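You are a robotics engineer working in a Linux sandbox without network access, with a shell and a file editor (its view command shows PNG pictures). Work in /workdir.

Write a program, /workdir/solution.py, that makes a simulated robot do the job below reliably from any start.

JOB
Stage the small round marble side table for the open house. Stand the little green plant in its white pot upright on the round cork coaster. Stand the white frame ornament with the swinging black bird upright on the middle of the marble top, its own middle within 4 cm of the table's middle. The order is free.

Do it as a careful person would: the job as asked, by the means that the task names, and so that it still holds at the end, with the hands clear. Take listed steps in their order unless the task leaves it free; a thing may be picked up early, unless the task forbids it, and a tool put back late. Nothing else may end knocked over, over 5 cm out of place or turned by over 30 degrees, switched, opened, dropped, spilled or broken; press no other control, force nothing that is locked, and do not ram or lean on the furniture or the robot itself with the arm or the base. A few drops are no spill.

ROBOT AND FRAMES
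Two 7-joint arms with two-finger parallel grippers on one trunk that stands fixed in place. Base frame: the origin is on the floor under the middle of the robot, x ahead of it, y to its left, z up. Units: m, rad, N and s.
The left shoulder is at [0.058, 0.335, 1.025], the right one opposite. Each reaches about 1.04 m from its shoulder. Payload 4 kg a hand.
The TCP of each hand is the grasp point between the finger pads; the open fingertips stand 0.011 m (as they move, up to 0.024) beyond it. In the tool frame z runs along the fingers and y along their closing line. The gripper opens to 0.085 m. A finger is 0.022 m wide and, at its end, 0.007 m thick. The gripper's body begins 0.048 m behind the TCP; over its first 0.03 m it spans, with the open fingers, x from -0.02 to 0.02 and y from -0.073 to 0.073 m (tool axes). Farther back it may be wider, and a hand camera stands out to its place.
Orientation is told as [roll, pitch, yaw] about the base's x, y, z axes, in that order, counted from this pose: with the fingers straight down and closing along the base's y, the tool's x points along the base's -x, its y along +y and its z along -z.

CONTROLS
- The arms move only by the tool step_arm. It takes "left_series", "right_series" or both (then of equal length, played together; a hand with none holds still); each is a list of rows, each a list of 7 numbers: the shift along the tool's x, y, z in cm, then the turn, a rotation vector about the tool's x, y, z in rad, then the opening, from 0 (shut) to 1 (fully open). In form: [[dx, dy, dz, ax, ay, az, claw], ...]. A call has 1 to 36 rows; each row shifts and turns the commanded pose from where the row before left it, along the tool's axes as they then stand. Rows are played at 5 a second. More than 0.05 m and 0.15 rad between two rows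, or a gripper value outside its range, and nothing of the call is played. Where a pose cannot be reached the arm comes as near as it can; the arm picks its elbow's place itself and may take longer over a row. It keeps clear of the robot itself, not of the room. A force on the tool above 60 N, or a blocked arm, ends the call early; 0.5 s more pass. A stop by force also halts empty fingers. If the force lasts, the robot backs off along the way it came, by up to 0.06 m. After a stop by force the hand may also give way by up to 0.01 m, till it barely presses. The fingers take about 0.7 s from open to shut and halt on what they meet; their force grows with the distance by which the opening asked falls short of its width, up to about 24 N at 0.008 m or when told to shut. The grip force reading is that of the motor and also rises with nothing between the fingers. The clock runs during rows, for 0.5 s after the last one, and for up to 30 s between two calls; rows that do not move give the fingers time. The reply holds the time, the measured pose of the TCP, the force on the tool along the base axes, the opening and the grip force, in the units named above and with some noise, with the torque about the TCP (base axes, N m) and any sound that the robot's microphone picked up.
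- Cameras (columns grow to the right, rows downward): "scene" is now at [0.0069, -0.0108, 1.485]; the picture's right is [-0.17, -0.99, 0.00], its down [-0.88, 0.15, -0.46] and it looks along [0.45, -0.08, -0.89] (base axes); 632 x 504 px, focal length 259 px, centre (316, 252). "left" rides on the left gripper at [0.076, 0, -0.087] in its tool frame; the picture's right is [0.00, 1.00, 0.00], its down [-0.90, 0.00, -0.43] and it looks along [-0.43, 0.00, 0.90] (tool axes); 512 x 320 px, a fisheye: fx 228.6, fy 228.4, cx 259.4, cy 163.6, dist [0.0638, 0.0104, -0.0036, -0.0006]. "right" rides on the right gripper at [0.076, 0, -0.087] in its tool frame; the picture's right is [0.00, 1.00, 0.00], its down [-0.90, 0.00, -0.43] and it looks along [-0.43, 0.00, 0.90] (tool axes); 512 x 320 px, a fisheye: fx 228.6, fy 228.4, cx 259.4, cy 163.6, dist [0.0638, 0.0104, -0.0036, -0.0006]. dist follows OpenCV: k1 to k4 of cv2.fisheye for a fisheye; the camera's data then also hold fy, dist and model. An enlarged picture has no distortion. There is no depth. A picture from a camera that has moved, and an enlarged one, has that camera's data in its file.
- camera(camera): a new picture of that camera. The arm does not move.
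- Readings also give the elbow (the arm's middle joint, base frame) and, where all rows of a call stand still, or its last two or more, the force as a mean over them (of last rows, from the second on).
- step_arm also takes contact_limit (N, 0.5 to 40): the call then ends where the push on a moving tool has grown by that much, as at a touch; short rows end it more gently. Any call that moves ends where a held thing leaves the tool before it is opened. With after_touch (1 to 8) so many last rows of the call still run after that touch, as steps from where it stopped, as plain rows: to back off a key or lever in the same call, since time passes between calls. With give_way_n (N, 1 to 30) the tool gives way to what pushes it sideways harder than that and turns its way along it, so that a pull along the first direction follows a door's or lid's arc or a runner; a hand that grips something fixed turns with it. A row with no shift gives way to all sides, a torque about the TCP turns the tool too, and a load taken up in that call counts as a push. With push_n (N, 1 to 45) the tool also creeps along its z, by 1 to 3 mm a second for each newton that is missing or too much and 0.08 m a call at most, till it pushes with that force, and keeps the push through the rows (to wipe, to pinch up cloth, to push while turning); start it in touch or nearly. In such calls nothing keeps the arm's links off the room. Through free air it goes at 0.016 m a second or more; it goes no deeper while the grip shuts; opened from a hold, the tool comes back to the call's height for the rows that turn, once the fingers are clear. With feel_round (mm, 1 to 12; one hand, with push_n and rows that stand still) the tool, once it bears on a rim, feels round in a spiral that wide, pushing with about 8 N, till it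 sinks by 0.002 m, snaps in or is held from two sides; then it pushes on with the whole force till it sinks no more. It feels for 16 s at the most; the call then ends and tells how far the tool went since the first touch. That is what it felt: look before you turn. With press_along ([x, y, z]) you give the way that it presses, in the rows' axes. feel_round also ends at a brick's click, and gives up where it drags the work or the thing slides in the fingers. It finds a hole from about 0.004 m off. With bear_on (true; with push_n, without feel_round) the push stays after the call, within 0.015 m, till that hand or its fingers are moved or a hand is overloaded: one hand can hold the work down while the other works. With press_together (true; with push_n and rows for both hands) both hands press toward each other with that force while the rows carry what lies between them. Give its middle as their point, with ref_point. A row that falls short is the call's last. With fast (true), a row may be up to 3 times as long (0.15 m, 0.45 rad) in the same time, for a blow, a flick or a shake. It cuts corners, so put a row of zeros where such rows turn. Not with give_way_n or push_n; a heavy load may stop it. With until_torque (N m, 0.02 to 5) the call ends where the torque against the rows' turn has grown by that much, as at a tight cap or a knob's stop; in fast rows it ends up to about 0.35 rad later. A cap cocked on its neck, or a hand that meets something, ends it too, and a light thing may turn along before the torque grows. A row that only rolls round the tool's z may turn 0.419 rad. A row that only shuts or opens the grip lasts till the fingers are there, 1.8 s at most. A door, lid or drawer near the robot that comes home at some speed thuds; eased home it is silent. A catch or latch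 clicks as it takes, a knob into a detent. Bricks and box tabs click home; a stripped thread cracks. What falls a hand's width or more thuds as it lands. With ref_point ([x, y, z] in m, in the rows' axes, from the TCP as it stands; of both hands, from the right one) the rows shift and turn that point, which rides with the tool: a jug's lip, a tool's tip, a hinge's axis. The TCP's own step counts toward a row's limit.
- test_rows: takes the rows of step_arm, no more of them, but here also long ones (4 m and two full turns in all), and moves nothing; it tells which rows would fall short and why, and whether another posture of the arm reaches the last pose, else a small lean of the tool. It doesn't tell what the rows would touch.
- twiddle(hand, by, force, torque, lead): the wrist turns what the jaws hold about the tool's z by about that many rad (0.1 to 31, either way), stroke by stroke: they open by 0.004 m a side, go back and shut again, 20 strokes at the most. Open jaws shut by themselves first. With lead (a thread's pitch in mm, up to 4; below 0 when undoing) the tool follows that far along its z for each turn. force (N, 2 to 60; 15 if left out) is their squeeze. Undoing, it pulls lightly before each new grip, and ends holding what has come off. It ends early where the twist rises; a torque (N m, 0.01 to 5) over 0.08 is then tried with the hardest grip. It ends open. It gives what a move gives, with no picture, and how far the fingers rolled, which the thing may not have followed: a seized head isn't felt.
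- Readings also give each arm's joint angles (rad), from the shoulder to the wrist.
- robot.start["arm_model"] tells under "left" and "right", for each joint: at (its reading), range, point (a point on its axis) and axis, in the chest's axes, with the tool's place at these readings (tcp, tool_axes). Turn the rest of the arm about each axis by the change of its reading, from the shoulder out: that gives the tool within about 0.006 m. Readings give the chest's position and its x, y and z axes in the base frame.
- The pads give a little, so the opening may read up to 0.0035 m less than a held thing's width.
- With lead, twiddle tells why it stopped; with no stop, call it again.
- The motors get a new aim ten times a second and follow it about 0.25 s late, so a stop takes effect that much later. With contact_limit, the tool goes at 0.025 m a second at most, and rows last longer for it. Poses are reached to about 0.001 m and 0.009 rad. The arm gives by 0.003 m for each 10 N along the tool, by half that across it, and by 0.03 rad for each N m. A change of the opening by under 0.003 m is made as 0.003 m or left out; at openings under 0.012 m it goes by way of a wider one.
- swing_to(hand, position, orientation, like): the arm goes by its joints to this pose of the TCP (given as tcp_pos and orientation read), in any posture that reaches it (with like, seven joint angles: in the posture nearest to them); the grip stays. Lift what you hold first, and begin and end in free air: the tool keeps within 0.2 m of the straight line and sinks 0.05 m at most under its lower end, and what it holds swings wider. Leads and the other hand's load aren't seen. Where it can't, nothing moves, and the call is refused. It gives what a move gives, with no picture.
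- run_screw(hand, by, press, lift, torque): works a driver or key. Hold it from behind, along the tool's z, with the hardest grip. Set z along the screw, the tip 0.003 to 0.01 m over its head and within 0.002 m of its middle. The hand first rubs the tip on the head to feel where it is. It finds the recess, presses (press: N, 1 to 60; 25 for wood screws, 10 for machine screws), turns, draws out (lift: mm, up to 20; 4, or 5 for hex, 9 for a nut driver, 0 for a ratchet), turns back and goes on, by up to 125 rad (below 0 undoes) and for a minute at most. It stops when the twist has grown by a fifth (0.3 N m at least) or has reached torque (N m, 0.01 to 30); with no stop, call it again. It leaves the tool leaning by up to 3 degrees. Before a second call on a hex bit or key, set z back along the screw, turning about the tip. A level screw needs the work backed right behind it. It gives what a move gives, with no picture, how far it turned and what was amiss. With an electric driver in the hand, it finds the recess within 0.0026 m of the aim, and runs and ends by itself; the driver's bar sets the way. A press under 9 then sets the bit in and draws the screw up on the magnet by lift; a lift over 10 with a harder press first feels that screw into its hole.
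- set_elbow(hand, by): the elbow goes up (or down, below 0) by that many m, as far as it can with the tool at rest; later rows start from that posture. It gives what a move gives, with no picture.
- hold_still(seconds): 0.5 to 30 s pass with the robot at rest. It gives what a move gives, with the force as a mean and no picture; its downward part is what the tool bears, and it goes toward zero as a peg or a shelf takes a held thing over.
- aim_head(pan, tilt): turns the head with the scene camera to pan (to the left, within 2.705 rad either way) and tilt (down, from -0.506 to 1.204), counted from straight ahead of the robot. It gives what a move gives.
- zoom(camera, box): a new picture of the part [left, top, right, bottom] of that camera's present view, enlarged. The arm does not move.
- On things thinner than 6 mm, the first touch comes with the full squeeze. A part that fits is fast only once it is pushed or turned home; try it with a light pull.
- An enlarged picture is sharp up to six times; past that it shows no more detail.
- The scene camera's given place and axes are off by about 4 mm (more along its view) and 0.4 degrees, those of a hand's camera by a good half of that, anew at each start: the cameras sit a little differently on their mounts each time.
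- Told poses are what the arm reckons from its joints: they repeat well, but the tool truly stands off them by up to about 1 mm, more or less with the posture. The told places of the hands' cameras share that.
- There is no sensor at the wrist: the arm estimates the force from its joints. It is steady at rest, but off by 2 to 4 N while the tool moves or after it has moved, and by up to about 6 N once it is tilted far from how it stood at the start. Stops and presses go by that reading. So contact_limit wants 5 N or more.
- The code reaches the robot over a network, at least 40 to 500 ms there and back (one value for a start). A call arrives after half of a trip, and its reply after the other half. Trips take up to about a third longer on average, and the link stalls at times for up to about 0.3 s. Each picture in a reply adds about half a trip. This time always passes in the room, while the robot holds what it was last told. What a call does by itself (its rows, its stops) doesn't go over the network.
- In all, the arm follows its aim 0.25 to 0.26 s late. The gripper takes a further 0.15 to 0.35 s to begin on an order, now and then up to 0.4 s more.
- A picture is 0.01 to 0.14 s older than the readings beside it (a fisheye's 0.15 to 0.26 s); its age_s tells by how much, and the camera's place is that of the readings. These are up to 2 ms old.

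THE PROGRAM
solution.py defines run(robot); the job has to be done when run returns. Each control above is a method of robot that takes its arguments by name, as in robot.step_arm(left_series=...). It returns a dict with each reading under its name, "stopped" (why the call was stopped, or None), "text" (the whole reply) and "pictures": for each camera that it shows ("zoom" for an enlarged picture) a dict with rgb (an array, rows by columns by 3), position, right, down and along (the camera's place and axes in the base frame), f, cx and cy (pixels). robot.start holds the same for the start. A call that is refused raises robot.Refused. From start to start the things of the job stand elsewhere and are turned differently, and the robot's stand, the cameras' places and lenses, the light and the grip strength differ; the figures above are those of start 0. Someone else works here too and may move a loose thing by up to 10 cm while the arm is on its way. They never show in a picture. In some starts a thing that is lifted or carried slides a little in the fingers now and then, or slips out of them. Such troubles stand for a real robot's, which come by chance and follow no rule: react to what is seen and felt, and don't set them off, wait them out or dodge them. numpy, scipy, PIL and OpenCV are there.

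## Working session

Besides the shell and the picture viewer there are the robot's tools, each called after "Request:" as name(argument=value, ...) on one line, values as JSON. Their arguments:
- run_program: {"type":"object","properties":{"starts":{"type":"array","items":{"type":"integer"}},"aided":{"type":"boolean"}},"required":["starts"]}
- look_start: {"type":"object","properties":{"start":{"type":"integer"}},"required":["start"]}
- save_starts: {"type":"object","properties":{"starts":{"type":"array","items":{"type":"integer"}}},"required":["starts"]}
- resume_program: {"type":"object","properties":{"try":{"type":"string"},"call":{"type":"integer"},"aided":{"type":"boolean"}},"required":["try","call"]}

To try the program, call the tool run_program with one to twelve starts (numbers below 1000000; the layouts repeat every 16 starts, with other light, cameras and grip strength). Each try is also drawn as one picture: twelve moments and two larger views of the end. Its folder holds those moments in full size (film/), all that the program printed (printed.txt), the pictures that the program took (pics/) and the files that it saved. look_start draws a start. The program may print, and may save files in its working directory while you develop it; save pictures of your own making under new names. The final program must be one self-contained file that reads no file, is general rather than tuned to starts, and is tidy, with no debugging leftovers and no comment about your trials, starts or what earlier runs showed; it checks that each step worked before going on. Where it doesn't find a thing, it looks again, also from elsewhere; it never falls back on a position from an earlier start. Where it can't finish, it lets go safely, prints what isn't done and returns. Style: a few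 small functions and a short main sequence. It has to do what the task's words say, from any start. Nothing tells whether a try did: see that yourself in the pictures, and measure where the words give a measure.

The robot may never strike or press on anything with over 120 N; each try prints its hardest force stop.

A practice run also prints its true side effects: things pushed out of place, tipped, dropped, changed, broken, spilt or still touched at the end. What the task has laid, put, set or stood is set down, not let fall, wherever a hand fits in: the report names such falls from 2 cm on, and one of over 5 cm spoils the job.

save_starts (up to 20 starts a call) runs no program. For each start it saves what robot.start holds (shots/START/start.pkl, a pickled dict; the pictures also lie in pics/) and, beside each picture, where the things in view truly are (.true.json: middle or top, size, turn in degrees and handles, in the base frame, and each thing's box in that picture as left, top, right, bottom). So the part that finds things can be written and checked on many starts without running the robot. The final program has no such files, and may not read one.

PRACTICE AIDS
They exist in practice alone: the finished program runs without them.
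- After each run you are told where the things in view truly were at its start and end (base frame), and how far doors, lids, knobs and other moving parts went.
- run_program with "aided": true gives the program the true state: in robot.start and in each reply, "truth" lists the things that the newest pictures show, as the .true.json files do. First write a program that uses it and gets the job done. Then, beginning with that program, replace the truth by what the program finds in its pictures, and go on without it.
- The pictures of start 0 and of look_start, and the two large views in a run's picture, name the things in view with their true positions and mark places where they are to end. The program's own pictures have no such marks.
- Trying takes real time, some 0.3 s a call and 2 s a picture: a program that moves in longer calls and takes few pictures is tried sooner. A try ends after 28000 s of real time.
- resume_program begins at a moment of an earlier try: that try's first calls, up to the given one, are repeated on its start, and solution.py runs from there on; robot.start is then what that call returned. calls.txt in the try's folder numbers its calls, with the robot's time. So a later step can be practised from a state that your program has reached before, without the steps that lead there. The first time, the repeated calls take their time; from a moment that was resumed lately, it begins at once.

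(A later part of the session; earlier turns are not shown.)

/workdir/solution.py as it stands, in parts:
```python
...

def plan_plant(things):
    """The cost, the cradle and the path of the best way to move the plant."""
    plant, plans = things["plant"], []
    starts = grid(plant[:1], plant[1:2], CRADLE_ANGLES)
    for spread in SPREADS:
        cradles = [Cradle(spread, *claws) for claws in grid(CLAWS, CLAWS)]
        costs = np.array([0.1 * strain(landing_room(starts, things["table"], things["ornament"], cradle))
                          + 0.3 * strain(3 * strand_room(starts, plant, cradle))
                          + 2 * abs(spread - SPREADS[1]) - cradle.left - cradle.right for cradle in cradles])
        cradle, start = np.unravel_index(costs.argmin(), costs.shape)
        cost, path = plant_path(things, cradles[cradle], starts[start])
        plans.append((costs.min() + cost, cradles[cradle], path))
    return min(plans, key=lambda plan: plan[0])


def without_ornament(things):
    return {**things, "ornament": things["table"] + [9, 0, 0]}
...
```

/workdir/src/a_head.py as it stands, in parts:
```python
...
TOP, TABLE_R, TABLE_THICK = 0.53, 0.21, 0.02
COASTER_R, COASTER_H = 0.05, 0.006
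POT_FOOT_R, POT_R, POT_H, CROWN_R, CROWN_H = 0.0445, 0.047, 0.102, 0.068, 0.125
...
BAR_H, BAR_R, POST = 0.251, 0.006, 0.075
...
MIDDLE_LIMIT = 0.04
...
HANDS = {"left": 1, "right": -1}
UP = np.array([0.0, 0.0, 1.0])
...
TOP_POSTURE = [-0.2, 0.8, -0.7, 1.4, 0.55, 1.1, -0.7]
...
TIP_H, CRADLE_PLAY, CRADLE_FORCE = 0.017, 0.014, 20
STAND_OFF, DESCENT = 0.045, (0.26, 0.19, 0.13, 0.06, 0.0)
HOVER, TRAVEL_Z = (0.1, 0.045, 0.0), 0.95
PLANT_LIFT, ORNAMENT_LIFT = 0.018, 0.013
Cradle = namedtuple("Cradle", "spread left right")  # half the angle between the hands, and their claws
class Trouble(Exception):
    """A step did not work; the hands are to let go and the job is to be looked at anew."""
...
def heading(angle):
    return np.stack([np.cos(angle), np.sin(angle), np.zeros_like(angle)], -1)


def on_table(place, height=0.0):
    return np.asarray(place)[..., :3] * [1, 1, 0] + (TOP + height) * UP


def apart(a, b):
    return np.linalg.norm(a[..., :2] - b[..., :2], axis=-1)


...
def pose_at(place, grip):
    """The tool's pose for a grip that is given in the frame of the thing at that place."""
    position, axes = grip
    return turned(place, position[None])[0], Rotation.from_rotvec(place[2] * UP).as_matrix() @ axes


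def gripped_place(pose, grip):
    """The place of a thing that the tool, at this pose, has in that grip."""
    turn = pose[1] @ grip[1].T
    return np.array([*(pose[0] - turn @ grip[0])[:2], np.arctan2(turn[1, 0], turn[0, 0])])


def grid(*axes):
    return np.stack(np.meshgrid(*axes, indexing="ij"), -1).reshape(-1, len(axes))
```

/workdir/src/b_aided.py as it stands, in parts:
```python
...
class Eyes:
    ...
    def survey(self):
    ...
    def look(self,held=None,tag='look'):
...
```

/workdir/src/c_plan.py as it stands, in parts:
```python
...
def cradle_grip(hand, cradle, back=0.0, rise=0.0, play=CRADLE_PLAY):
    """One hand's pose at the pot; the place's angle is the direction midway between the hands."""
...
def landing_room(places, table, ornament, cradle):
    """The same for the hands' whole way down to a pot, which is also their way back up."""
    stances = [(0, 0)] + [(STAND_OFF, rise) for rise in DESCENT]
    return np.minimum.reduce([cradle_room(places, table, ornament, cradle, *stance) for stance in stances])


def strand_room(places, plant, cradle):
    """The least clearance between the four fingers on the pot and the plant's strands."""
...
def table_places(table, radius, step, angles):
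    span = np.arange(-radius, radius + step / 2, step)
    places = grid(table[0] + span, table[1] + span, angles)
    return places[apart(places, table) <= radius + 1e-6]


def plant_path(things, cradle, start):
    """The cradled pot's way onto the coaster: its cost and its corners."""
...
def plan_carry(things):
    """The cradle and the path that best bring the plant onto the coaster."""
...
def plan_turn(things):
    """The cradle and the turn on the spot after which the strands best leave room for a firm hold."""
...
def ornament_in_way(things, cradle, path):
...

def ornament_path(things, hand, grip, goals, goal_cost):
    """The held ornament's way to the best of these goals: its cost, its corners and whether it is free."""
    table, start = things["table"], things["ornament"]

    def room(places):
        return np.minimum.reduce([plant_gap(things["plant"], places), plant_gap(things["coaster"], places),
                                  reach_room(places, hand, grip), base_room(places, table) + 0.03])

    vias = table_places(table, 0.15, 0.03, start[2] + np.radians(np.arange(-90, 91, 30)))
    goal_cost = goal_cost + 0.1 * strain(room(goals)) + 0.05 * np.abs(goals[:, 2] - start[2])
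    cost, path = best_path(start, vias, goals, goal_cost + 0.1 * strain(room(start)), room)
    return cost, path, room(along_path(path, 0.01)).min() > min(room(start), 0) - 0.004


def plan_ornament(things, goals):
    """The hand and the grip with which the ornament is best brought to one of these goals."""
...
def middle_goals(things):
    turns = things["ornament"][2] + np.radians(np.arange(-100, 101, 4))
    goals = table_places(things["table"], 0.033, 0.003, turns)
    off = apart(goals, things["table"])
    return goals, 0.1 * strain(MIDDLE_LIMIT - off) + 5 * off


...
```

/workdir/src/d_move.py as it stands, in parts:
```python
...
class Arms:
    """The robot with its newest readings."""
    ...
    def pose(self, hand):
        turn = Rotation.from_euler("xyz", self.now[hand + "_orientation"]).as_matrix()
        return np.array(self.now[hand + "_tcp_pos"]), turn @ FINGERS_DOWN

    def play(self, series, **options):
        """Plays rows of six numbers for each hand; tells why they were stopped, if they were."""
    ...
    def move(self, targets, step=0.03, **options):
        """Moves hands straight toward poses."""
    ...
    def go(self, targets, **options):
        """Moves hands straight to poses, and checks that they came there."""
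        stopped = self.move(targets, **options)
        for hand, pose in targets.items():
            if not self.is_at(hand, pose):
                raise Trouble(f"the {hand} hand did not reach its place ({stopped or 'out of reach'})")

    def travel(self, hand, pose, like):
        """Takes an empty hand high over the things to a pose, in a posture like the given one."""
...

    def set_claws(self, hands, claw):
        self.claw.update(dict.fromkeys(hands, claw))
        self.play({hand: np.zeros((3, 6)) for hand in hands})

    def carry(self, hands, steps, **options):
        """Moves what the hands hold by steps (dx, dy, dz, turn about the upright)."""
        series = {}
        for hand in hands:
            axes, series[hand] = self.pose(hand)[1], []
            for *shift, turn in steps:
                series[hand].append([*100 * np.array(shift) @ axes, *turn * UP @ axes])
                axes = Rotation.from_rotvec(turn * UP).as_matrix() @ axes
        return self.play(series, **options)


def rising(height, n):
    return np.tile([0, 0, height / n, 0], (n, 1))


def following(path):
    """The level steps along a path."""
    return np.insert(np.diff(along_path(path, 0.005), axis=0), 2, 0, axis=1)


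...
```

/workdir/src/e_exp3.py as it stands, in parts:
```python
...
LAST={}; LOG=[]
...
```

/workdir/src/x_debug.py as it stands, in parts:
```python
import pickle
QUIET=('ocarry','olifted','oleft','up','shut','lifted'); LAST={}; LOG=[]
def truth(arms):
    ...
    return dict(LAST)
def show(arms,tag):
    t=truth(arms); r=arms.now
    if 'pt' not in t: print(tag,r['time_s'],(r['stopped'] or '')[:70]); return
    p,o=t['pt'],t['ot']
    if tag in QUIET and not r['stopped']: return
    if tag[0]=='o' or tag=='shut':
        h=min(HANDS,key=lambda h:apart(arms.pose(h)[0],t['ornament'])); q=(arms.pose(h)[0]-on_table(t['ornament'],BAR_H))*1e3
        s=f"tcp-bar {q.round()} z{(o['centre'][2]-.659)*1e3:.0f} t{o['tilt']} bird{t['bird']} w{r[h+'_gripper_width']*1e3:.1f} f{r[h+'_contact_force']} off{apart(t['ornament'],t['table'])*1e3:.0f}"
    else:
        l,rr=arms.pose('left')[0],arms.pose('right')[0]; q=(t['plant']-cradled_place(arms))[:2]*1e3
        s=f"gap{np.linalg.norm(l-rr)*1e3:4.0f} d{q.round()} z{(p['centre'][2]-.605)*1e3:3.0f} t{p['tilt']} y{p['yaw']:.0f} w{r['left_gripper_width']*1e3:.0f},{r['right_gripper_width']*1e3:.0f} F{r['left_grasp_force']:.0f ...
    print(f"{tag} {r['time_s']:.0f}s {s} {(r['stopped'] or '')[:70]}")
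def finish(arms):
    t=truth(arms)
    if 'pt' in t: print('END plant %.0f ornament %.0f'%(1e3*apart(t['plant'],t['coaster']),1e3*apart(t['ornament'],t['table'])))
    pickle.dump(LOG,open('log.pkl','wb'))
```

```bash
cd /workdir/src; python3 - <<'E'
c=open('c_plan.py').read()
c=c.replace('''def ornament_path(''','''def plan_plant(things):
    """A sound carry, or else a turn that leads to one; None if the ornament has to make room first."""
    def sound(scene, cradle, path):
        return strand_room(path[0], scene["plant"], cradle) > 0.0035 and not ornament_in_way(scene, cradle, path)

    carry = plan_carry(things)
    if sound(things, *carry):
        return carry
    cradle, path = plan_turn(things)
    after = {**things, "plant": things["plant"] + path[1] - path[0]}
    if sound(things, cradle, path) and sound(after, *plan_carry(after)):
        return cradle, path
    return None if ornament_in_way(things, *carry) else carry


def ornament_path(''')
c=c.replace('table_places(things["table"], 0.033, 0.003, turns)','table_places(things["table"], 0.03, 0.003, turns)')
open('c_plan.py','w').write(c)
d=open('d_move.py').read()
d=d.replace('''    def set_claws(self, hands, claw):
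        self.claw.update(dict.fromkeys(hands, claw))
        self.play({hand: np.zeros((3, 6)) for hand in hands})
''','''    def set_claws(self, claws):
        self.claw.update(claws)
        self.play({hand: np.zeros((3, 6)) for hand in claws})

    def draw_back(self, hands, distance):
        self.play({hand: np.tile([0, 0, -100 * distance / 6, 0, 0, 0], (6, 1)) for hand in hands})
''')
open('d_move.py','w').write(d)
E
cat > e_main.py <<'E'

# ---------------------------------------------------------------- the plant

def cradle_poses(place, *stance):
    return {hand: pose_at(place, cradle_grip(hand, *stance)) for hand in HANDS}


def cradled_places(arms, cradle):
    """Where each of the two hands has the pot; the two agree if all four fingers lie on it."""
    return np.array([gripped_place(arms.pose(hand), cradle_grip(hand, cradle, play=0)) for hand in HANDS])


def carry_cradle(arms, cradle, steps, **options):
    position, axes = arms.pose("right")
    pot = (cradled_places(arms, cradle).mean(0) - position) * [1, 1, 0]
    stopped = arms.carry(HANDS, steps, ref_point=(pot @ axes).tolist(), **options)
    if stopped:
        show(arms, "STOP", cradle)
        raise Trouble(f"the hold on the pot gave way ({stopped})")


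def ground(place, coaster):
    """The height of what a pot at this place stands on."""
    return COASTER_H * (apart(place, coaster) < COASTER_R + POT_FOOT_R / 2)


def cradle_height(arms, cradle):
    return np.mean([arms.pose(hand)[0][2] - TOP - cradle_grip(hand, cradle)[0][2] for hand in HANDS])


def descend_to_plant(arms, eyes, cradle, path):
    """Brings both hands down beside the pot, with a fresh look at each stage; returns the pot's place."""
    arms.claw.update(left=cradle.left, right=cradle.right)
    place, planned = path[0].copy(), eyes.things["plant"]
    for rise in DESCENT:
        guard = {"step": 0.015, "contact_limit": 10} if rise < DESCENT[0] else {}
        arms.go(cradle_poses(place, cradle, STAND_OFF, rise + ground(place, eyes.things["coaster"])), **guard)
        things = eyes.look()
        if apart(things["plant"], place) > 0.015 or ornament_in_way(things, cradle, path):
            raise Trouble("the things have been moved")
        place[:2] = things["plant"][:2]
    return place


def press_pot(arms, cradle):
    carry_cradle(arms, cradle, rising(0, 8), push_n=CRADLE_FORCE, press_together=True)
    show(arms, "pressed", cradle)
    if apart(*cradled_places(arms, cradle)) > 0.008:
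        raise Trouble("the fingers do not lie on the pot")


def carry_plant(arms, eyes, cradle):
    """Lifts the pot and carries it, in short legs, until it is seen to be over the coaster."""
    if min(arms.now[hand + "_grasp_force"] for hand in HANDS) < 11:
        raise Trouble("the hold on the pot is not firm")
    carry_cradle(arms, cradle, rising(PLANT_LIFT - cradle_height(arms, cradle), 6))
    for _ in range(20):
        show(arms, "carry", cradle)
        place = cradled_places(arms, cradle).mean(0)
        things, height = eyes.look_at_held_plant(place)
        place[:2] = things["plant"][:2]
        if apart(place, things["coaster"]) < 0.0025:
            return
        if height < COASTER_H + 0.002:
            raise Trouble("the pot has slid down between the fingers")
        _, path = plant_path(things, cradle, place)
        if ornament_in_way(things, cradle, path):
            raise Trouble("the ornament is in the plant's way")
        carry_cradle(arms, cradle, following(path)[:9])
    raise Trouble("the plant did not come over the coaster")


def let_go_of_plant(arms, eyes, cradle):
    """Sets the pot down, takes the press off, and frees it from the sprung fingers."""
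    place = cradled_places(arms, cradle).mean(0)
    arms.carry(HANDS, rising(ground(place, eyes.things["coaster"]) - 0.002 - cradle_height(arms, cradle), 6))
    show(arms, "set", cradle)
    across = heading(place[2] + np.pi / 2)
    for wider in (0.1, 0.0, 0.1):
        arms.move({hand: (arms.pose(hand)[0] + 0.011 * side * across, arms.pose(hand)[1])
                   for hand, side in HANDS.items()}, step=0.003)
        show(arms, "part", cradle)
        if apart(*cradled_places(arms, cradle)) > 0.02 and max(arms.now[hand + "_grasp_force"] for hand in HANDS) < 3:
            return
        arms.set_claws({hand: min(arms.claw[hand] + wider, 1.0) for hand in HANDS})
        show(arms, "wider", cradle)


def raise_hands(arms):
    """Takes both hands straight up over the things, tipping them forward to spare the elbows."""
    poses = {}
    for hand in HANDS:
        position, axes = arms.pose(hand)
        rise = max(TOP + 0.32 - position[2], 0)
        poses[hand] = position + rise * UP, axes @ Rotation.from_rotvec([0, -rise, 0]).as_matrix()
    arms.move(poses)


def move_plant(arms, eyes, cradle, path):
    """Turns the plant on the spot or carries it onto the coaster, as the path says."""
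    with ExitStack() as afterwards:
        afterwards.callback(raise_hands, arms)
        place = descend_to_plant(arms, eyes, cradle, path)
        afterwards.callback(show, arms, "backed", cradle)
        afterwards.callback(arms.draw_back, HANDS, STAND_OFF)
        arms.go(cradle_poses(place, cradle, 0, ground(place, eyes.things["coaster"])), step=0.006, contact_limit=10)
        afterwards.callback(let_go_of_plant, arms, eyes, cradle)
        press_pot(arms, cradle)
        if apart(path[0], path[-1]) == 0:
            carry_cradle(arms, cradle, following(path))
        else:
            carry_plant(arms, eyes, cradle)


# ---------------------------------------------------------------- the ornament

def over_bar(place, grip, back):
    position, axes = pose_at(place, grip)
    return position - back * axes[:, 2], axes


def holds_bar(arms, hand):
    return 0.006 < arms.now[hand + "_gripper_width"] < 0.018


def descend_to_ornament(arms, eyes, hand, grip):
    """Brings the open fingers astride the top bar, with a fresh look at each stage."""
    place = eyes.things["ornament"]
    for back in HOVER:
        guard = {"step": 0.012, "contact_limit": 8} if back < HOVER[0] else {}
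        arms.go({hand: over_bar(place, grip, back)}, **guard)
        seen = eyes.look()["ornament"]
        if np.linalg.norm((seen - place) * [1, 1, 0.05]) > 0.015:
            raise Trouble("the ornament has been moved")
        place = seen
    arms.go({hand: over_bar(place, grip, 0)}, step=0.005)


def carry_ornament(arms, eyes, hand, grip, goals_of):
    """Lifts the ornament and carries it, in short legs, to the best of its goals."""
    if arms.carry([hand], rising(ORNAMENT_LIFT, 4)) or not holds_bar(arms, hand):
        raise Trouble("the ornament slipped as it was lifted")
    load = arms.now[hand + "_contact_force"][2]
    things = eyes.look_past_held_ornament(gripped_place(arms.pose(hand), grip))
    _, path, free = ornament_path(things, hand, grip, *goals_of(things))
    if not free:
        raise Trouble("there is no free way for the ornament")
    steps = following(path)
    for i in range(0, len(steps), 4):
        stopped = arms.carry([hand], steps[i:i + 4])
        show(arms, "ocarry")
        if stopped or not holds_bar(arms, hand) or arms.now[hand + "_contact_force"][2] > load + 4.5:
            show(arms, "oslip")
            raise Trouble("the ornament has slid down in the fingers")


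def set_ornament_down(arms, hand):
    arms.carry([hand], rising(TOP + BAR_H - 0.001 - arms.pose(hand)[0][2], 8), contact_limit=7)
    show(arms, "oset")


def move_ornament(arms, eyes, goals_of):
    hand, grip = plan_ornament(eyes.things, goals_of(eyes.things))
    arms.claw[hand] = 1.0
    arms.travel(hand, over_bar(eyes.things["ornament"], grip, HOVER[0]), TOP_POSTURE)
    with ExitStack() as afterwards:
        afterwards.callback(arms.draw_back, [hand], 0.06)
        descend_to_ornament(arms, eyes, hand, grip)
        afterwards.callback(arms.set_claws, {hand: 0.8})
        arms.set_claws({hand: 0.25})
        arms.set_claws({hand: 0.0})
        if not holds_bar(arms, hand):
            raise Trouble("the fingers did not catch the bar")
        afterwards.callback(set_ornament_down, arms, hand)
        carry_ornament(arms, eyes, hand, grip, goals_of)


# ---------------------------------------------------------------- the job

def undone(things):
    """What is still to be done."""
    left = {"plant": apart(things["plant"], things["coaster"]) > 0.015,
            "ornament": apart(things["ornament"], things["table"]) > MIDDLE_LIMIT - 0.004}
    return [name for name, open_ in left.items() if open_]


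def run(robot):
    arms = Arms(robot)
    eyes = Eyes(arms)
    for _ in range(10):
        try:
            things = eyes.survey()
            todo = undone(things)
            if not todo:
                print("The plant stands on the coaster and the ornament on the middle of the table.")
                break
            if "plant" not in todo:
                move_ornament(arms, eyes, middle_goals)
            elif plan := plan_plant(things):
                print("plan", np.round(plan[0], 2), np.degrees(plan[1][:, 2]).round(), strand_room(plan[1][0], things["plant"], plan[0]).round(4))
                move_plant(arms, eyes, *plan)
            else:
                print("PARK")
                move_ornament(arms, eyes, parking_goals)
        except Trouble as trouble:
            print(f"Starting over: {trouble}.")
    finish(arms)
E
python3 - <<'E'
d=open('x_debug.py').read()
a=d.index('def show'); b=d.index('def finish')
d=d[:a]+'''def show(arms,tag,cr=None):
    t=truth(arms); r=arms.now
    if 'pt' not in t: return
    p,o=t['pt'],t['ot']
    if cr is None:
        h=min(HANDS,key=lambda h:apart(arms.pose(h)[0],t['ornament'])); q=(arms.pose(h)[0]-on_table(t['ornament'],BAR_H))*1e3
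        s=f"tcp-bar {q.round()} z{(o['centre'][2]-.659)*1e3:.0f} t{o['tilt']} bird{t['bird']} w{r[h+'_gripper_width']*1e3:.1f} f{r[h+'_contact_force']} off{apart(t['ornament'],t['table'])*1e3:.0f}"
    else:
        pl=cradled_places(arms,cr); q=(t['plant']-pl.mean(0))[:2]*1e3; e=(t['plant']-t['coaster'])*1e3
        s=f"g{apart(*pl)*1e3:.0f} d{q[0]:.0f},{q[1]:.0f} z{(p['centre'][2]-.605)*1e3:.0f} t{p['tilt']} y{p['yaw']:.0f} F{r['left_grasp_force']:.0f},{r['right_grasp_force']:.0f} f{np.hypot(*r['left_contact_force'][:2]):.0f},{np.hypot(*r['right_contact_force'][:2]):.0f} e{e[0]:.0f},{e[1]:.0f}"
    line=f"{tag} {r['time_s']:.0f}s {s} {(r['stopped'] or '')[11:55]}"
    open('detail.txt','a').write(line+'\\n')
    if tag not in QUIET: print(line)
'''+d[b:]
d=d.replace("QUIET=('ocarry','olifted','oleft','up','shut','lifted')","QUIET=('ocarry','carry','part','wider','oset')")
open('x_debug.py','w').write(d)
b=open('b_aided.py').read()
b+='''    def look_at_held_plant(self,place):
        t=self.look(held=('plant',place),tag='hplant'); return t,LAST['pt']['centre'][2]-.605
    def look_past_held_ornament(self,place):
        t=self.look(held=('ornament',place),tag='horn'); return {**t,'ornament':place}
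'''
open('b_aided.py','w').write(b)
E
cat a_head.py c_plan.py d_move.py b_aided.py e_main.py x_debug.py > ../solution.py
```

```text
(no output)
```

Request:
run_program(starts=[15,3,5,14,12,6], aided=true)

```text
start 15: the program crashed; ended at 31 s after 27 calls; force stops 0; side effects: none; picture: runs/025_start15/film.png
truly, at the start (base frame, m): potted succulent middle [0.591, 0.044, 0.605], turned -149.0 degrees; coaster top [0.48, -0.107, 0.536], turned 118.0 degrees; swing ornament middle [0.684, -0.065, 0.659], turned 45.0 degrees; marble side table top [0.585, 0.002, 0.53], turned -45.0 degrees; bird swing middle [0.685, -0.066, 0.634], turned to -1.9 degrees (shut -70.0, open 70.0); coaster middle [0.48, -0.107, 0.533], turned 118.0 degrees; marble side table middle [0.585, 0.002, 0.265], turned -45.0 degrees
truly, at the end (base frame, m): potted succulent middle [0.575, -0.023, 0.605], turned -151.0 degrees; coaster top [0.48, -0.107, 0.536], turned 118.0 degrees; swing ornament middle [0.684, -0.065, 0.659], turned 45.0 degrees; marble side table top [0.585, 0.002, 0.53], turned -45.0 degrees; bird swing middle [0.685, -0.066, 0.634], turned to -1.9 degrees (shut -70.0, open 70.0); coaster middle [0.48, -0.107, 0.533], turned 118.0 degrees
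truly, parts that move: bird swing turns from -70 (shut) to 70 (open) degrees: -1.9 at the start, -1.9 to -1.9 on the way, -1.9 at the end
plan [1.15 0.8  0.5 ] [-26. -41.] 0.005
Starting over: the things have been moved.
PARK
Traceback (most recent call last):
  File "solution.py", line 687, in run
    move_ornament(arms, eyes, parking_goals)
    ~~~~~~~~~~~~~^^^^^^^^^^^^^^^^^^^^^^^^^^^
  File "solution.py", line 646, in move_ornament
    hand, grip = plan_ornament(eyes.things, goals_of(eyes.things))
                                            ~~~~~~~~^^^^^^^^^^^^^
  File "solution.py", line 346, in parking_goals
    room = np.minimum(plant_gap(way, goals), cradle_room(way, table, goals[:, None], cradle)).min(0)
                                             ~~~~~~~~~~~^^^^^^^^^^^^^^^^^^^^^^^^^^^^^^^^^^^^
  File "solution.py", line 161, in cradle_room
    return np.minimum.reduce(rooms)
           ~~~~~~~~~~~~~~~~~^^^^^^^
ValueError: setting an array element with a sequence. The requested array has an inhomogeneous shape after 2 dimensions. The detected shape was (4, 7) + inhomogeneous part.

start 3: the program ran to its end; ended at 357 s after 259 calls; force stops 0; side effects: none; picture: runs/025_start3/film.png
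truly, at the start (base frame, m): potted succulent middle [0.718, 0.231, 0.605], turned 155.0 degrees; coaster top [0.659, 0.061, 0.536], turned -45.0 degrees; swing ornament middle [0.878, 0.138, 0.659], turned 36.0 degrees; marble side table top [0.754, 0.172, 0.53], turned -45.0 degrees; bird swing middle [0.879, 0.137, 0.634], turned to -1.9 degrees (shut -70.0, open 70.0); coaster middle [0.659, 0.061, 0.533], turned -45.0 degrees; marble side table middle [0.754, 0.172, 0.265], turned -45.0 degrees
truly, at the end (base frame, m): potted succulent middle [0.649, 0.054, 0.611], turned 125.0 degrees; swing ornament middle [0.755, 0.172, 0.659], turned 0.0 degrees; marble side table top [0.754, 0.172, 0.53], turned -45.0 degrees; bird swing middle [0.756, 0.172, 0.634], turned to -1.5 degrees (shut -70.0, open 70.0); coaster middle [0.658, 0.061, 0.533], turned -45.0 degrees
truly, parts that move: bird swing turns from -70 (shut) to 70 (open) degrees: -1.9 at the start, -1.9 to -1 on the way, -1.5 at the end
plan [1.15 0.8  0.8 ] [-12.  -8. -12.] 0.0052
pressed 50s g3 d-1,-1 z0 t1 y155 F8,22 f16,18 e66,178 
set 52s g3 d-1,0 z0 t0 y155 F8,21 f17,18 e66,179 
backed 62s g104 d17,-3 z0 t0 y153 F0,0 f1,3 e61,176 
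Starting over: the hold on the pot is not firm.
plan [1.15 0.8  0.8 ] [-14.  -8. -14.] 0.0052
Starting over: the things have been moved.
plan [1.15 0.8  0.8 ] [-14.  -8. -14.] 0.0035
pressed 116s g5 d4,-1 z0 t0 y152 F8,9 f18,19 e86,111 
set 118s g5 d4,-1 z0 t0 y153 F8,9 f18,18 e86,111 
backed 127s g106 d23,-4 z0 t0 y150 F0,0 f2,2 e82,109 
Starting over: the hold on the pot is not firm.
plan [1.15 0.8  0.8 ] [-14.  -8. -14.] 0.0027
pressed 162s g8 d9,-3 z0 t0 y144 F8,8 f18,18 e100,109 
set 164s g9 d8,-3 z0 t0 y144 F8,9 f18,18 e100,109 
backed 174s g109 d28,-6 z0 t0 y141 F0,0 f1,2 e96,107 
Starting over: the fingers do not lie on the pot.
plan [1.26 0.8  0.7 ] [ 4. -8. -5.] 0.003
pressed 209s g2 d-1,2 z0 t0 y137 F22,5 f19,19 e103,111 
set 211s g2 d-0,2 z0 t0 y137 F22,22 f19,20 e105,112 
backed 221s g104 d13,2 z0 t0 y129 F0,0 f2,3 e97,107 
Starting over: the hold on the pot is not firm.
plan [1.26 0.8  0.7 ] [-4.  4. -4.] 0.0059
pressed 254s g1 d-1,0 z1 t1 y128 F22,21 f19,20 e104,110 
set 275s g1 d-1,-1 z7 t2 y127 F22,21 f18,19 e0,0 
backed 289s g102 d11,-1 z6 t0 y125 F0,0 f2,2 e-7,-3 
The plant stands on the coaster and the ornament on the middle of the table.
END plant 7 ornament 1

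start 5: the program ran to its end; ended at 164 s after 116 calls; force stops 0; side effects: none; picture: runs/025_start5/film.png
truly, at the start (base frame, m): potted succulent middle [0.665, 0.242, 0.605], turned 128.0 degrees; coaster top [0.567, 0.102, 0.536], turned 68.0 degrees; swing ornament middle [0.782, 0.143, 0.659], turned 41.0 degrees; marble side table top [0.654, 0.142, 0.53], turned -45.0 degrees; coaster middle [0.567, 0.102, 0.533], turned 68.0 degrees; bird swing middle [0.783, 0.142, 0.634], turned to -1.9 degrees (shut -70.0, open 70.0); marble side table middle [0.654, 0.142, 0.265], turned -45.0 degrees
truly, at the end (base frame, m): potted succulent middle [0.559, 0.09, 0.611], turned 112.0 degrees; swing ornament middle [0.666, 0.147, 0.659], turned 113.0 degrees; marble side table top [0.654, 0.142, 0.53], turned -45.0 degrees; bird swing middle [0.666, 0.148, 0.634], turned to -1.8 degrees (shut -70.0, open 70.0); coaster middle [0.567, 0.101, 0.533], turned 68.0 degrees
truly, parts that move: bird swing turns from -70 (shut) to 70 (open) degrees: -1.9 at the start, -2 to -1.4 on the way, -1.8 at the end
plan [1.26 0.8  0.7 ] [-6. -8. -6.] 0.0054
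Starting over: the things have been moved.
plan [1.47 0.8  0.8 ] [-6. -6. -6.] 0.0075
pressed 71s g4 d0,0 z0 t0 y115 F18,17 f18,21 e74,101 
set 86s g4 d0,-1 z6 t1 y113 F18,17 f21,20 e1,6 
backed 95s g120 d4,-11 z6 t0 y112 F0,0 f1,2 e-5,-8 
The plant stands on the coaster and the ornament on the middle of the table.
END plant 9 ornament 13

start 14: the program ran to its end; ended at 138 s after 115 calls; force stops 0; side effects: none; picture: runs/025_start14/film.png
truly, at the start (base frame, m): potted succulent middle [0.534, 0.093, 0.605], turned 42.0 degrees; coaster top [0.425, -0.118, 0.536], turned -43.0 degrees; swing ornament middle [0.632, -0.078, 0.659], turned 48.0 degrees; marble side table top [0.495, 0.026, 0.53], turned -45.0 degrees; bird swing middle [0.633, -0.078, 0.634], turned to -1.9 degrees (shut -70.0, open 70.0); coaster middle [0.425, -0.118, 0.533], turned -43.0 degrees; marble side table middle [0.495, 0.026, 0.265], turned -45.0 degrees
truly, at the end (base frame, m): potted succulent middle [0.419, -0.111, 0.611], turned 32.0 degrees; swing ornament middle [0.496, 0.025, 0.659], turned 20.0 degrees; marble side table top [0.495, 0.026, 0.53], turned -45.0 degrees; bird swing middle [0.496, 0.026, 0.634], turned to -1.5 degrees (shut -70.0, open 70.0); coaster middle [0.424, -0.119, 0.533], turned -43.0 degrees
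truly, parts that move: bird swing turns from -70 (shut) to 70 (open) degrees: -1.9 at the start, -1.9 to -1.1 on the way, -1.5 at the end
plan [1.36 0.8  0.75] [ -2. -20. -11.] 0.0094
pressed 41s g3 d1,-1 z0 t0 y42 F20,18 f18,21 e120,210 
set 69s g4 d0,-2 z7 t2 y34 F21,17 f21,21 e2,5 
backed 76s g108 d9,-3 z6 t0 y32 F0,0 f3,2 e-1,5 
The plant stands on the coaster and the ornament on the middle of the table.
END plant 6 ornament 1

start 12: the program ran to its end; ended at 239 s after 140 calls; force stops 0; side effects: none; picture: runs/025_start12/film.png
truly, at the start (base frame, m): potted succulent middle [0.459, 0.104, 0.605], turned -45.0 degrees; coaster top [0.483, -0.159, 0.536], turned -166.0 degrees; swing ornament middle [0.63, 0.023, 0.659], turned 34.0 degrees; marble side table top [0.542, -0.016, 0.53], turned -45.0 degrees; bird swing middle [0.631, 0.023, 0.634], turned to -1.9 degrees (shut -70.0, open 70.0); coaster middle [0.483, -0.159, 0.533], turned -166.0 degrees; marble side table middle [0.542, -0.016, 0.265], turned -45.0 degrees
truly, at the end (base frame, m): potted succulent middle [0.485, -0.151, 0.611], turned -59.0 degrees; swing ornament middle [0.545, -0.015, 0.659], turned 22.0 degrees; marble side table top [0.542, -0.016, 0.53], turned -45.0 degrees; bird swing middle [0.545, -0.015, 0.634], turned to -1.5 degrees (shut -70.0, open 70.0); coaster middle [0.483, -0.16, 0.533], turned -166.0 degrees
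truly, parts that move: bird swing turns from -70 (shut) to 70 (open) degrees: -1.9 at the start, -1.9 to -1.3 on the way, -1.5 at the end
plan [1.26 0.8  0.8 ] [  6.  -8. -15.] 0.0102
pressed 55s g2 d1,-1 z0 t0 y-45 F21,21 f21,21 e-19,259 
STOP 58s g4 d-1,-2 z13 t4 y-35 F1,22 f3,4 e-20,257 row 6 (left hand): the held thing left the t
set 60s g3 d0,-0 z0 t0 y-39 F4,18 f5,9 e-16,259 
backed 64s g93 d17,2 z0 t0 y-43 F0,0 f1,3 e-14,259 
Starting over: the hold on the pot gave way (stopped in row 6 (left hand): the held thing left the tool; the commanded pose is now the measured one).
plan [1.26 0.8  0.8 ] [  8.  -8. -13.] 0.0102
pressed 110s g1 d0,0 z0 t0 y-42 F22,22 f19,21 e-8,260 
set 154s g1 d-1,-2 z8 t3 y-63 F21,22 f20,17 e1,1 
backed 162s g103 d13,-3 z6 t0 y-59 F0,0 f3,1 e-1,5 
The plant stands on the coaster and the ornament on the middle of the table.
END plant 5 ornament 3

start 6: the program ran to its end; ended at 127 s after 107 calls; force stops 0; side effects: none; picture: runs/025_start6/film.png
truly, at the start (base frame, m): potted succulent middle [0.645, 0.265, 0.605], turned -144.0 degrees; coaster top [0.636, 0.031, 0.536], turned 121.0 degrees; swing ornament middle [0.802, 0.157, 0.659], turned 147.0 degrees; marble side table top [0.678, 0.166, 0.53], turned -45.0 degrees; coaster middle [0.636, 0.031, 0.533], turned 121.0 degrees; bird swing middle [0.802, 0.158, 0.634], turned to -1.9 degrees (shut -70.0, open 70.0)
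truly, at the end (base frame, m): potted succulent middle [0.64, 0.031, 0.611], turned -179.0 degrees; swing ornament middle [0.677, 0.167, 0.659], turned 147.0 degrees; marble side table top [0.678, 0.166, 0.53], turned -45.0 degrees; bird swing middle [0.677, 0.167, 0.634], turned to -1.5 degrees (shut -70.0, open 70.0); coaster middle [0.635, 0.03, 0.533], turned 121.0 degrees
truly, parts that move: bird swing turns from -70 (shut) to 70 (open) degrees: -1.9 at the start, -1.9 to -1.2 on the way, -1.5 at the end
plan [1.26 0.7  0.75] [ 14. -32. -19.] 0.0088
pressed 48s g2 d-0,1 z0 t0 y-146 F16,15 f21,18 e12,238 
set 70s g1 d-2,-3 z9 t5 y-178 F15,14 f23,17 e3,4 
backed 76s g102 d14,-3 z6 t0 y-179 F0,0 f3,4 e3,5 
The plant stands on the coaster and the ornament on the middle of the table.
END plant 6 ornament 1
```

```bash
cd /workdir; for s in 5 3 12 14; do echo == $s; grep -v ^o runs/025_start$s/detail.txt | tail -n 9 | cut -c1-130; done
```

```text
== 5
carry 80s g5 d0,-4 z17 t4 y113 F18,17 f18,19 e25,31 
carry 83s g5 d-0,-4 z17 t5 y113 F18,18 f18,18 e-1,-0 
set 86s g4 d0,-1 z6 t1 y113 F18,17 f21,20 e1,6 
part 88s g3 d-0,-8 z6 t0 y110 F0,38 f3,3 e-6,-6 row 4 (right hand): the held thing left the 
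wider 90s g4 d-0,-9 z6 t0 y110 F0,21 f3,3 e-6,-6 
part 91s g20 d-0,-10 z6 t0 y112 F0,0 f2,1 e-5,-8 row 4 (right hand): the held thing left the 
wider 92s g20 d-0,-10 z6 t0 y112 F0,0 f2,1 e-5,-8 
part 94s g43 d0,-10 z6 t0 y112 F0,0 f2,2 e-5,-8 
backed 95s g120 d4,-11 z6 t0 y112 F0,0 f1,2 e-5,-8 
== 3
carry 270s g0 d-1,-1 z18 t3 y127 F22,21 f20,17 e1,3 
carry 272s g0 d-2,-1 z18 t3 y127 F22,20 f19,18 e-1,-1 
set 275s g1 d-1,-1 z7 t2 y127 F22,21 f18,19 e0,0 
part 277s g3 d-1,1 z7 t1 y127 F20,19 f8,7 e-3,0 
wider 283s g8 d-2,0 z6 t0 y122 F2,5 f3,4 e-7,-2 
part 284s g9 d-1,0 z6 t0 y125 F0,0 f1,4 e-7,-3 row 3 (right hand): the held thing left the 
wider 286s g9 d-1,0 z6 t0 y125 F0,0 f1,3 e-7,-3 
part 287s g28 d-1,0 z6 t0 y125 F0,0 f1,4 e-7,-3 
backed 289s g102 d11,-1 z6 t0 y125 F0,0 f2,2 e-7,-3 
== 12
carry 134s g1 d-1,-2 z17 t2 y-55 F21,22 f18,19 e-30,86 
carry 139s g1 d-1,-3 z18 t3 y-58 F21,22 f18,18 e-28,44 
carry 144s g1 d-2,-4 z18 t4 y-62 F21,22 f19,18 e-9,10 
carry 149s g1 d-1,-4 z18 t4 y-63 F21,22 f17,17 e1,-1 
set 154s g1 d-1,-2 z8 t3 y-63 F21,22 f20,17 e1,1 
part 156s g9 d-1,-7 z6 t0 y-59 F1,13 f1,3 e-3,-2 row 4 (left hand): the held thing left the t
wider 158s g7 d1,-0 z6 t0 y-59 F0,0 f3,1 e-1,5 
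part 160s g29 d1,-0 z6 t0 y-59 F0,0 f2,1 e-1,5 
backed 162s g103 d13,-3 z6 t0 y-59 F0,0 f3,1 e-1,5 
== 14
carry 57s g3 d0,-3 z16 t3 y29 F19,17 f19,20 e13,69 
carry 60s g3 d-0,-3 z16 t4 y25 F19,17 f19,20 e-13,36 
carry 64s g3 d-0,-5 z17 t6 y34 F19,17 f19,21 e1,-4 
carry 66s g4 d-1,-6 z16 t7 y34 F18,16 f19,21 e0,-1 
set 69s g4 d0,-2 z7 t2 y34 F21,17 f21,21 e2,5 
part 71s g10 d-1,-5 z6 t0 y33 F1,8 f1,3 e-3,1 row 4 (left hand): the held thing left the t
wider 72s g10 d1,-1 z6 t0 y32 F0,0 f2,2 e-1,5 
part 74s g32 d1,-1 z6 t0 y32 F0,0 f2,2 e-1,5 
backed 76s g108 d9,-3 z6 t0 y32 F0,0 f3,2 e-1,5 
```

```bash
cd /workdir; python3 - <<'E'
import pickle,numpy as np
L=pickle.load(open('runs/025_start14/log.pkl','rb'))
for e in L:
    if e['tag']=='hplant' or e is L[5]:
        (p,a),(q,b)=e['poses']['left'],e['poses']['right']; print(e['tag'],'%.4f %.4f'%(p[2],q[2]),np.degrees(np.arcsin([a[2,2],b[2,2],a[2,1],b[2,1]])).round(1),e['truth']['pt']['tilt'])
E
cd src; python3 - <<'E'
c=open('c_plan.py').read()
c=c.replace("    return np.minimum.reduce(rooms)\n","    return np.min(np.broadcast_arrays(*rooms), axis=0)\n")
open('c_plan.py','w').write(c)
d=open('d_move.py').read()
old=d[d.index('    def carry('):d.index('\n\ndef rising')]
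d=d.replace(old,'''    def carry(self, hand, steps, **options):
        return self.play({hand: rows_for(steps, self.pose(hand)[1])}, **options)


def rows_for(steps, axes):
    """The rows that move a tool with these axes by steps (dx, dy, dz, turn about the upright)."""
    rows = []
    for *shift, turn in steps:
        rows.append([*100 * np.array(shift) @ axes, *turn * UP @ axes])
        axes = Rotation.from_rotvec(turn * UP).as_matrix() @ axes
    return rows
''')
open('d_move.py','w').write(d)
e=open('e_main.py').read()
e=e.replace("arms.carry([hand], ","arms.carry(hand, ")
old=e[e.index('def carry_cradle'):e.index('def ground')]
e=e.replace(old,'''def cradle_heights(arms, cradle):
    return np.array([arms.pose(hand)[0][2] - TOP - cradle_grip(hand, cradle)[0][2] for hand in HANDS])


def move_cradle(arms, cradle, steps, height, **options):
    """Moves the pot by steps while both hands come level at that height; tells why it stopped, if it did."""
    place, series = cradled_places(arms, cradle).mean(0), {}
    poses = cradle_poses(place, cradle)
    for hand, now in zip(HANDS, cradle_heights(arms, cradle)):
        series[hand] = rows_for(steps + rising(height - now, len(steps)), poses[hand][1])
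    pot = (place - arms.pose("right")[0]) * [1, 1, 0] @ poses["right"][1]
    return arms.play(series, ref_point=pot.tolist(), **options)


''')
old=e[e.index('def cradle_height('):e.index('def descend_to_plant')]
e=e.replace(old,'')
open('e_main.py','w').write(e)
E
cat > e_t.py <<'E'

def run(robot):
    arms=Arms(robot); eyes=Eyes(arms); t=eyes.survey(); home=t['table']+[-.04,.09,0]; first=True
    def st(tag,cr):
        r=arms.now; t=truth(arms); p=t['pt']; pl=cradled_places(arms,cr); q=(t['plant']-pl.mean(0))[:2]*1e3
        return f" {tag}[g{apart(*pl)*1e3:.0f} d{q[0]:.0f},{q[1]:.0f} z{(p['centre'][2]-.605)*1e3:.0f} t{p['tilt']} F{r['left_grasp_force']:.0f},{r['right_grasp_force']:.0f}{' STOP' if r['stopped'] else ''}]"
    S0=np.zeros((6,4)); log=open('sweep.txt','w')
    for k in range(34):
        t=truth(arms)
        if t['pt']['tilt']>10: break
        best=None
        for sp in (68,74,80,86):
            cr=Cradle(np.radians(sp),.8,.8); starts=grid(t['plant'][:1],t['plant'][1:2],np.radians(np.arange(-12,9,2)))
            f=strand_room(starts,t['plant'],cr); ok=landing_room(starts,t['table'],t['ornament'],cr)>.005
            for s,ff in zip(starts[ok],f[ok]):
                c=abs(ff-(.002,.005,.008)[k%3])+np.random.rand()*.001
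                if best is None or c<best[0]: best=c,cr,s,ff
        _,cr,place,ff=best; arms.claw.update(left=.8,right=.8)
        try:
            for up in (DESCENT if first else (0,)):
                arms.go(cradle_poses(place,cr,STAND_OFF,up),**(dict(contact_limit=10,step=.015) if first and up<.2 else {}))
                if first: eyes.look()
                place[:2]=truth(arms)['plant'][:2]
            first=False
            if k%3==0: eyes.look(tag='standoff')
            y0=LAST['pt']['yaw']; az=[(np.degrees(place[2]-HANDS[h]*cr.spread)-y0)%360-180 for h in HANDS]
            out=f"az {az[0]:.0f} {az[1]:.0f} f{1e3*strand_room(place,truth(arms)['plant'],cr):.0f}"
            arms.go(cradle_poses(place,cr),step=.008)
            s=move_cradle(arms,cr,np.zeros((8,4)),0,push_n=CRADLE_FORCE,press_together=True); out+=st('P',cr)+' dy%.0f'%((LAST['pt']['yaw']-y0+180)%360-180)
            d=np.clip(home-truth(arms)['plant'],-.02,.02); steps=np.tile([d[0]/8,d[1]/8,0,np.radians(12)/8],(8,1))
            good=min(arms.now[h+'_grasp_force'] for h in HANDS)>11 and apart(*cradled_places(arms,cr))<.008
            if good and not s: s=move_cradle(arms,cr,S0,PLANT_LIFT)
            if not s: s=move_cradle(arms,cr,steps,PLANT_LIFT*good); out+=st('C',cr)
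            move_cradle(arms,cr,S0,-.002); p0=truth(arms)['plant']; y0=LAST['pt']['yaw']; place=cradled_places(arms,cr).mean(0); across=heading(place[2]+np.pi/2)
            def part(dist,step): return arms.move({h:(arms.pose(h)[0]+dist*sd*across,arms.pose(h)[1]) for h,sd in HANDS.items()},step=step)
            v=k%4 if k%4<3 else 1
            if v==0: arms.claw.update(left=.9,right=.9); s=part(.02,.005)
            if v==1: arms.claw.update(left=.9,right=.9); s=part(.02,.0025)
            if v==2: s=part(.007,.003); arms.claw.update(left=.9,right=.9); s=part(.014,.002)
            out+=' v%d'%v+st('R',cr)
            if apart(*cradled_places(arms,cr))<.014: part(.01,.003)
            r1=apart(p0,truth(arms)['plant'])
            arms.draw_back(HANDS,STAND_OFF)
            print(out,'rel %.0f %.0f %.0f'%(r1*1e3,1e3*apart(p0,truth(arms)['plant']),LAST['pt']['yaw']-y0),file=log,flush=True)
        except Trouble as e: print('TROUBLE',e)
    finish(arms)
E
cat a_head.py c_plan.py d_move.py b_aided.py e_main.py x_debug.py e_t.py > ../solution.py
```

```text
look 0.5767 0.5775 [-29.9 -29.9  -0.4  -0. ] 0
hplant 0.5713 0.5711 [-30.9 -30.5  -0.1   0.1] 0
hplant 0.5717 0.5715 [-30.7 -30.4  -0.2   0.1] 0
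hplant 0.5720 0.5710 [-31.  -30.2  -0.2  -0.1] 1
hplant 0.5728 0.5709 [-30.9 -30.7  -0.7  -0.1] 2
hplant 0.5728 0.5696 [-30.8 -30.5  -0.9  -0.5] 3
hplant 0.5739 0.5690 [-30.9 -30.7  -1.2  -0.5] 4
hplant 0.5752 0.5689 [-31.  -30.8  -1.   -0.9] 6
hplant 0.5763 0.5674 [-30.8 -30.7  -0.8  -0.3] 7
```

Request:
run_program(starts=[1,10], aided=true)

```text
start 1: the program ran to its end; ended at 234 s after 151 calls; force stops 0; side effects: succulent is still touched; picture: runs/026_start1/film.png
truly, at the start (base frame, m): potted succulent middle [0.481, 0.133, 0.605], turned -45.0 degrees; coaster top [0.43, -0.048, 0.536], turned -45.0 degrees; swing ornament middle [0.629, -0.092, 0.659], turned -69.0 degrees; marble side table top [0.564, 0.013, 0.53], turned -45.0 degrees; bird swing middle [0.629, -0.093, 0.634], turned to -1.9 degrees (shut -70.0, open 70.0); marble side table middle [0.564, 0.013, 0.265], turned -45.0 degrees
truly, at the end (base frame, m): potted succulent middle [0.528, -0.042, 0.616], turned 141.0 degrees; coaster top [0.43, -0.048, 0.536], turned -45.0 degrees; swing ornament middle [0.636, -0.091, 0.659], turned -74.0 degrees; marble side table top [0.564, 0.013, 0.53], turned -45.0 degrees; bird swing middle [0.635, -0.092, 0.634], turned to -1.8 degrees (shut -70.0, open 70.0); coaster middle [0.43, -0.048, 0.533], turned -45.0 degrees; marble side table middle [0.564, 0.013, 0.265], turned -45.0 degrees
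truly, parts that move: bird swing turns from -70 (shut) to 70 (open) degrees: -1.9 at the start, -1.9 to -1.5 on the way, -1.8 at the end
TROUBLE the left hand did not reach its place (stopped in row 3 (right hand): the force on the tool changed by as much as was asked; the commanded pose now lies on the row's line, as far along as the tool got)
END plant 100 ornament 126

start 10: the program ran to its end; ended at 402 s after 219 calls; force stops 0; side effects: succulent is still touched; picture: runs/026_start10/film.png
truly, at the start (base frame, m): potted succulent middle [0.463, 0.038, 0.605], turned -45.0 degrees; coaster top [0.441, -0.168, 0.536], turned -167.0 degrees; swing ornament middle [0.609, -0.088, 0.659], turned -34.0 degrees; marble side table top [0.546, -0.082, 0.53], turned -45.0 degrees; bird swing middle [0.609, -0.089, 0.634], turned to -1.9 degrees (shut -70.0, open 70.0); coaster middle [0.441, -0.168, 0.533], turned -167.0 degrees; marble side table middle [0.546, -0.082, 0.265], turned -45.0 degrees
truly, at the end (base frame, m): potted succulent middle [0.495, 0.049, 0.616], turned 25.0 degrees; coaster top [0.441, -0.168, 0.536], turned -167.0 degrees; swing ornament middle [0.635, -0.095, 0.659], turned -39.0 degrees; marble side table top [0.546, -0.082, 0.53], turned -45.0 degrees; marble side table middle [0.546, -0.082, 0.265], turned -45.0 degrees; coaster middle [0.441, -0.168, 0.533], turned -167.0 degrees; bird swing middle [0.635, -0.095, 0.634], turned to -1.6 degrees (shut -70.0, open 70.0)
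truly, parts that move: bird swing turns from -70 (shut) to 70 (open) degrees: -1.9 at the start, -1.9 to -1.4 on the way, -1.6 at the end
END plant 222 ornament 90
```

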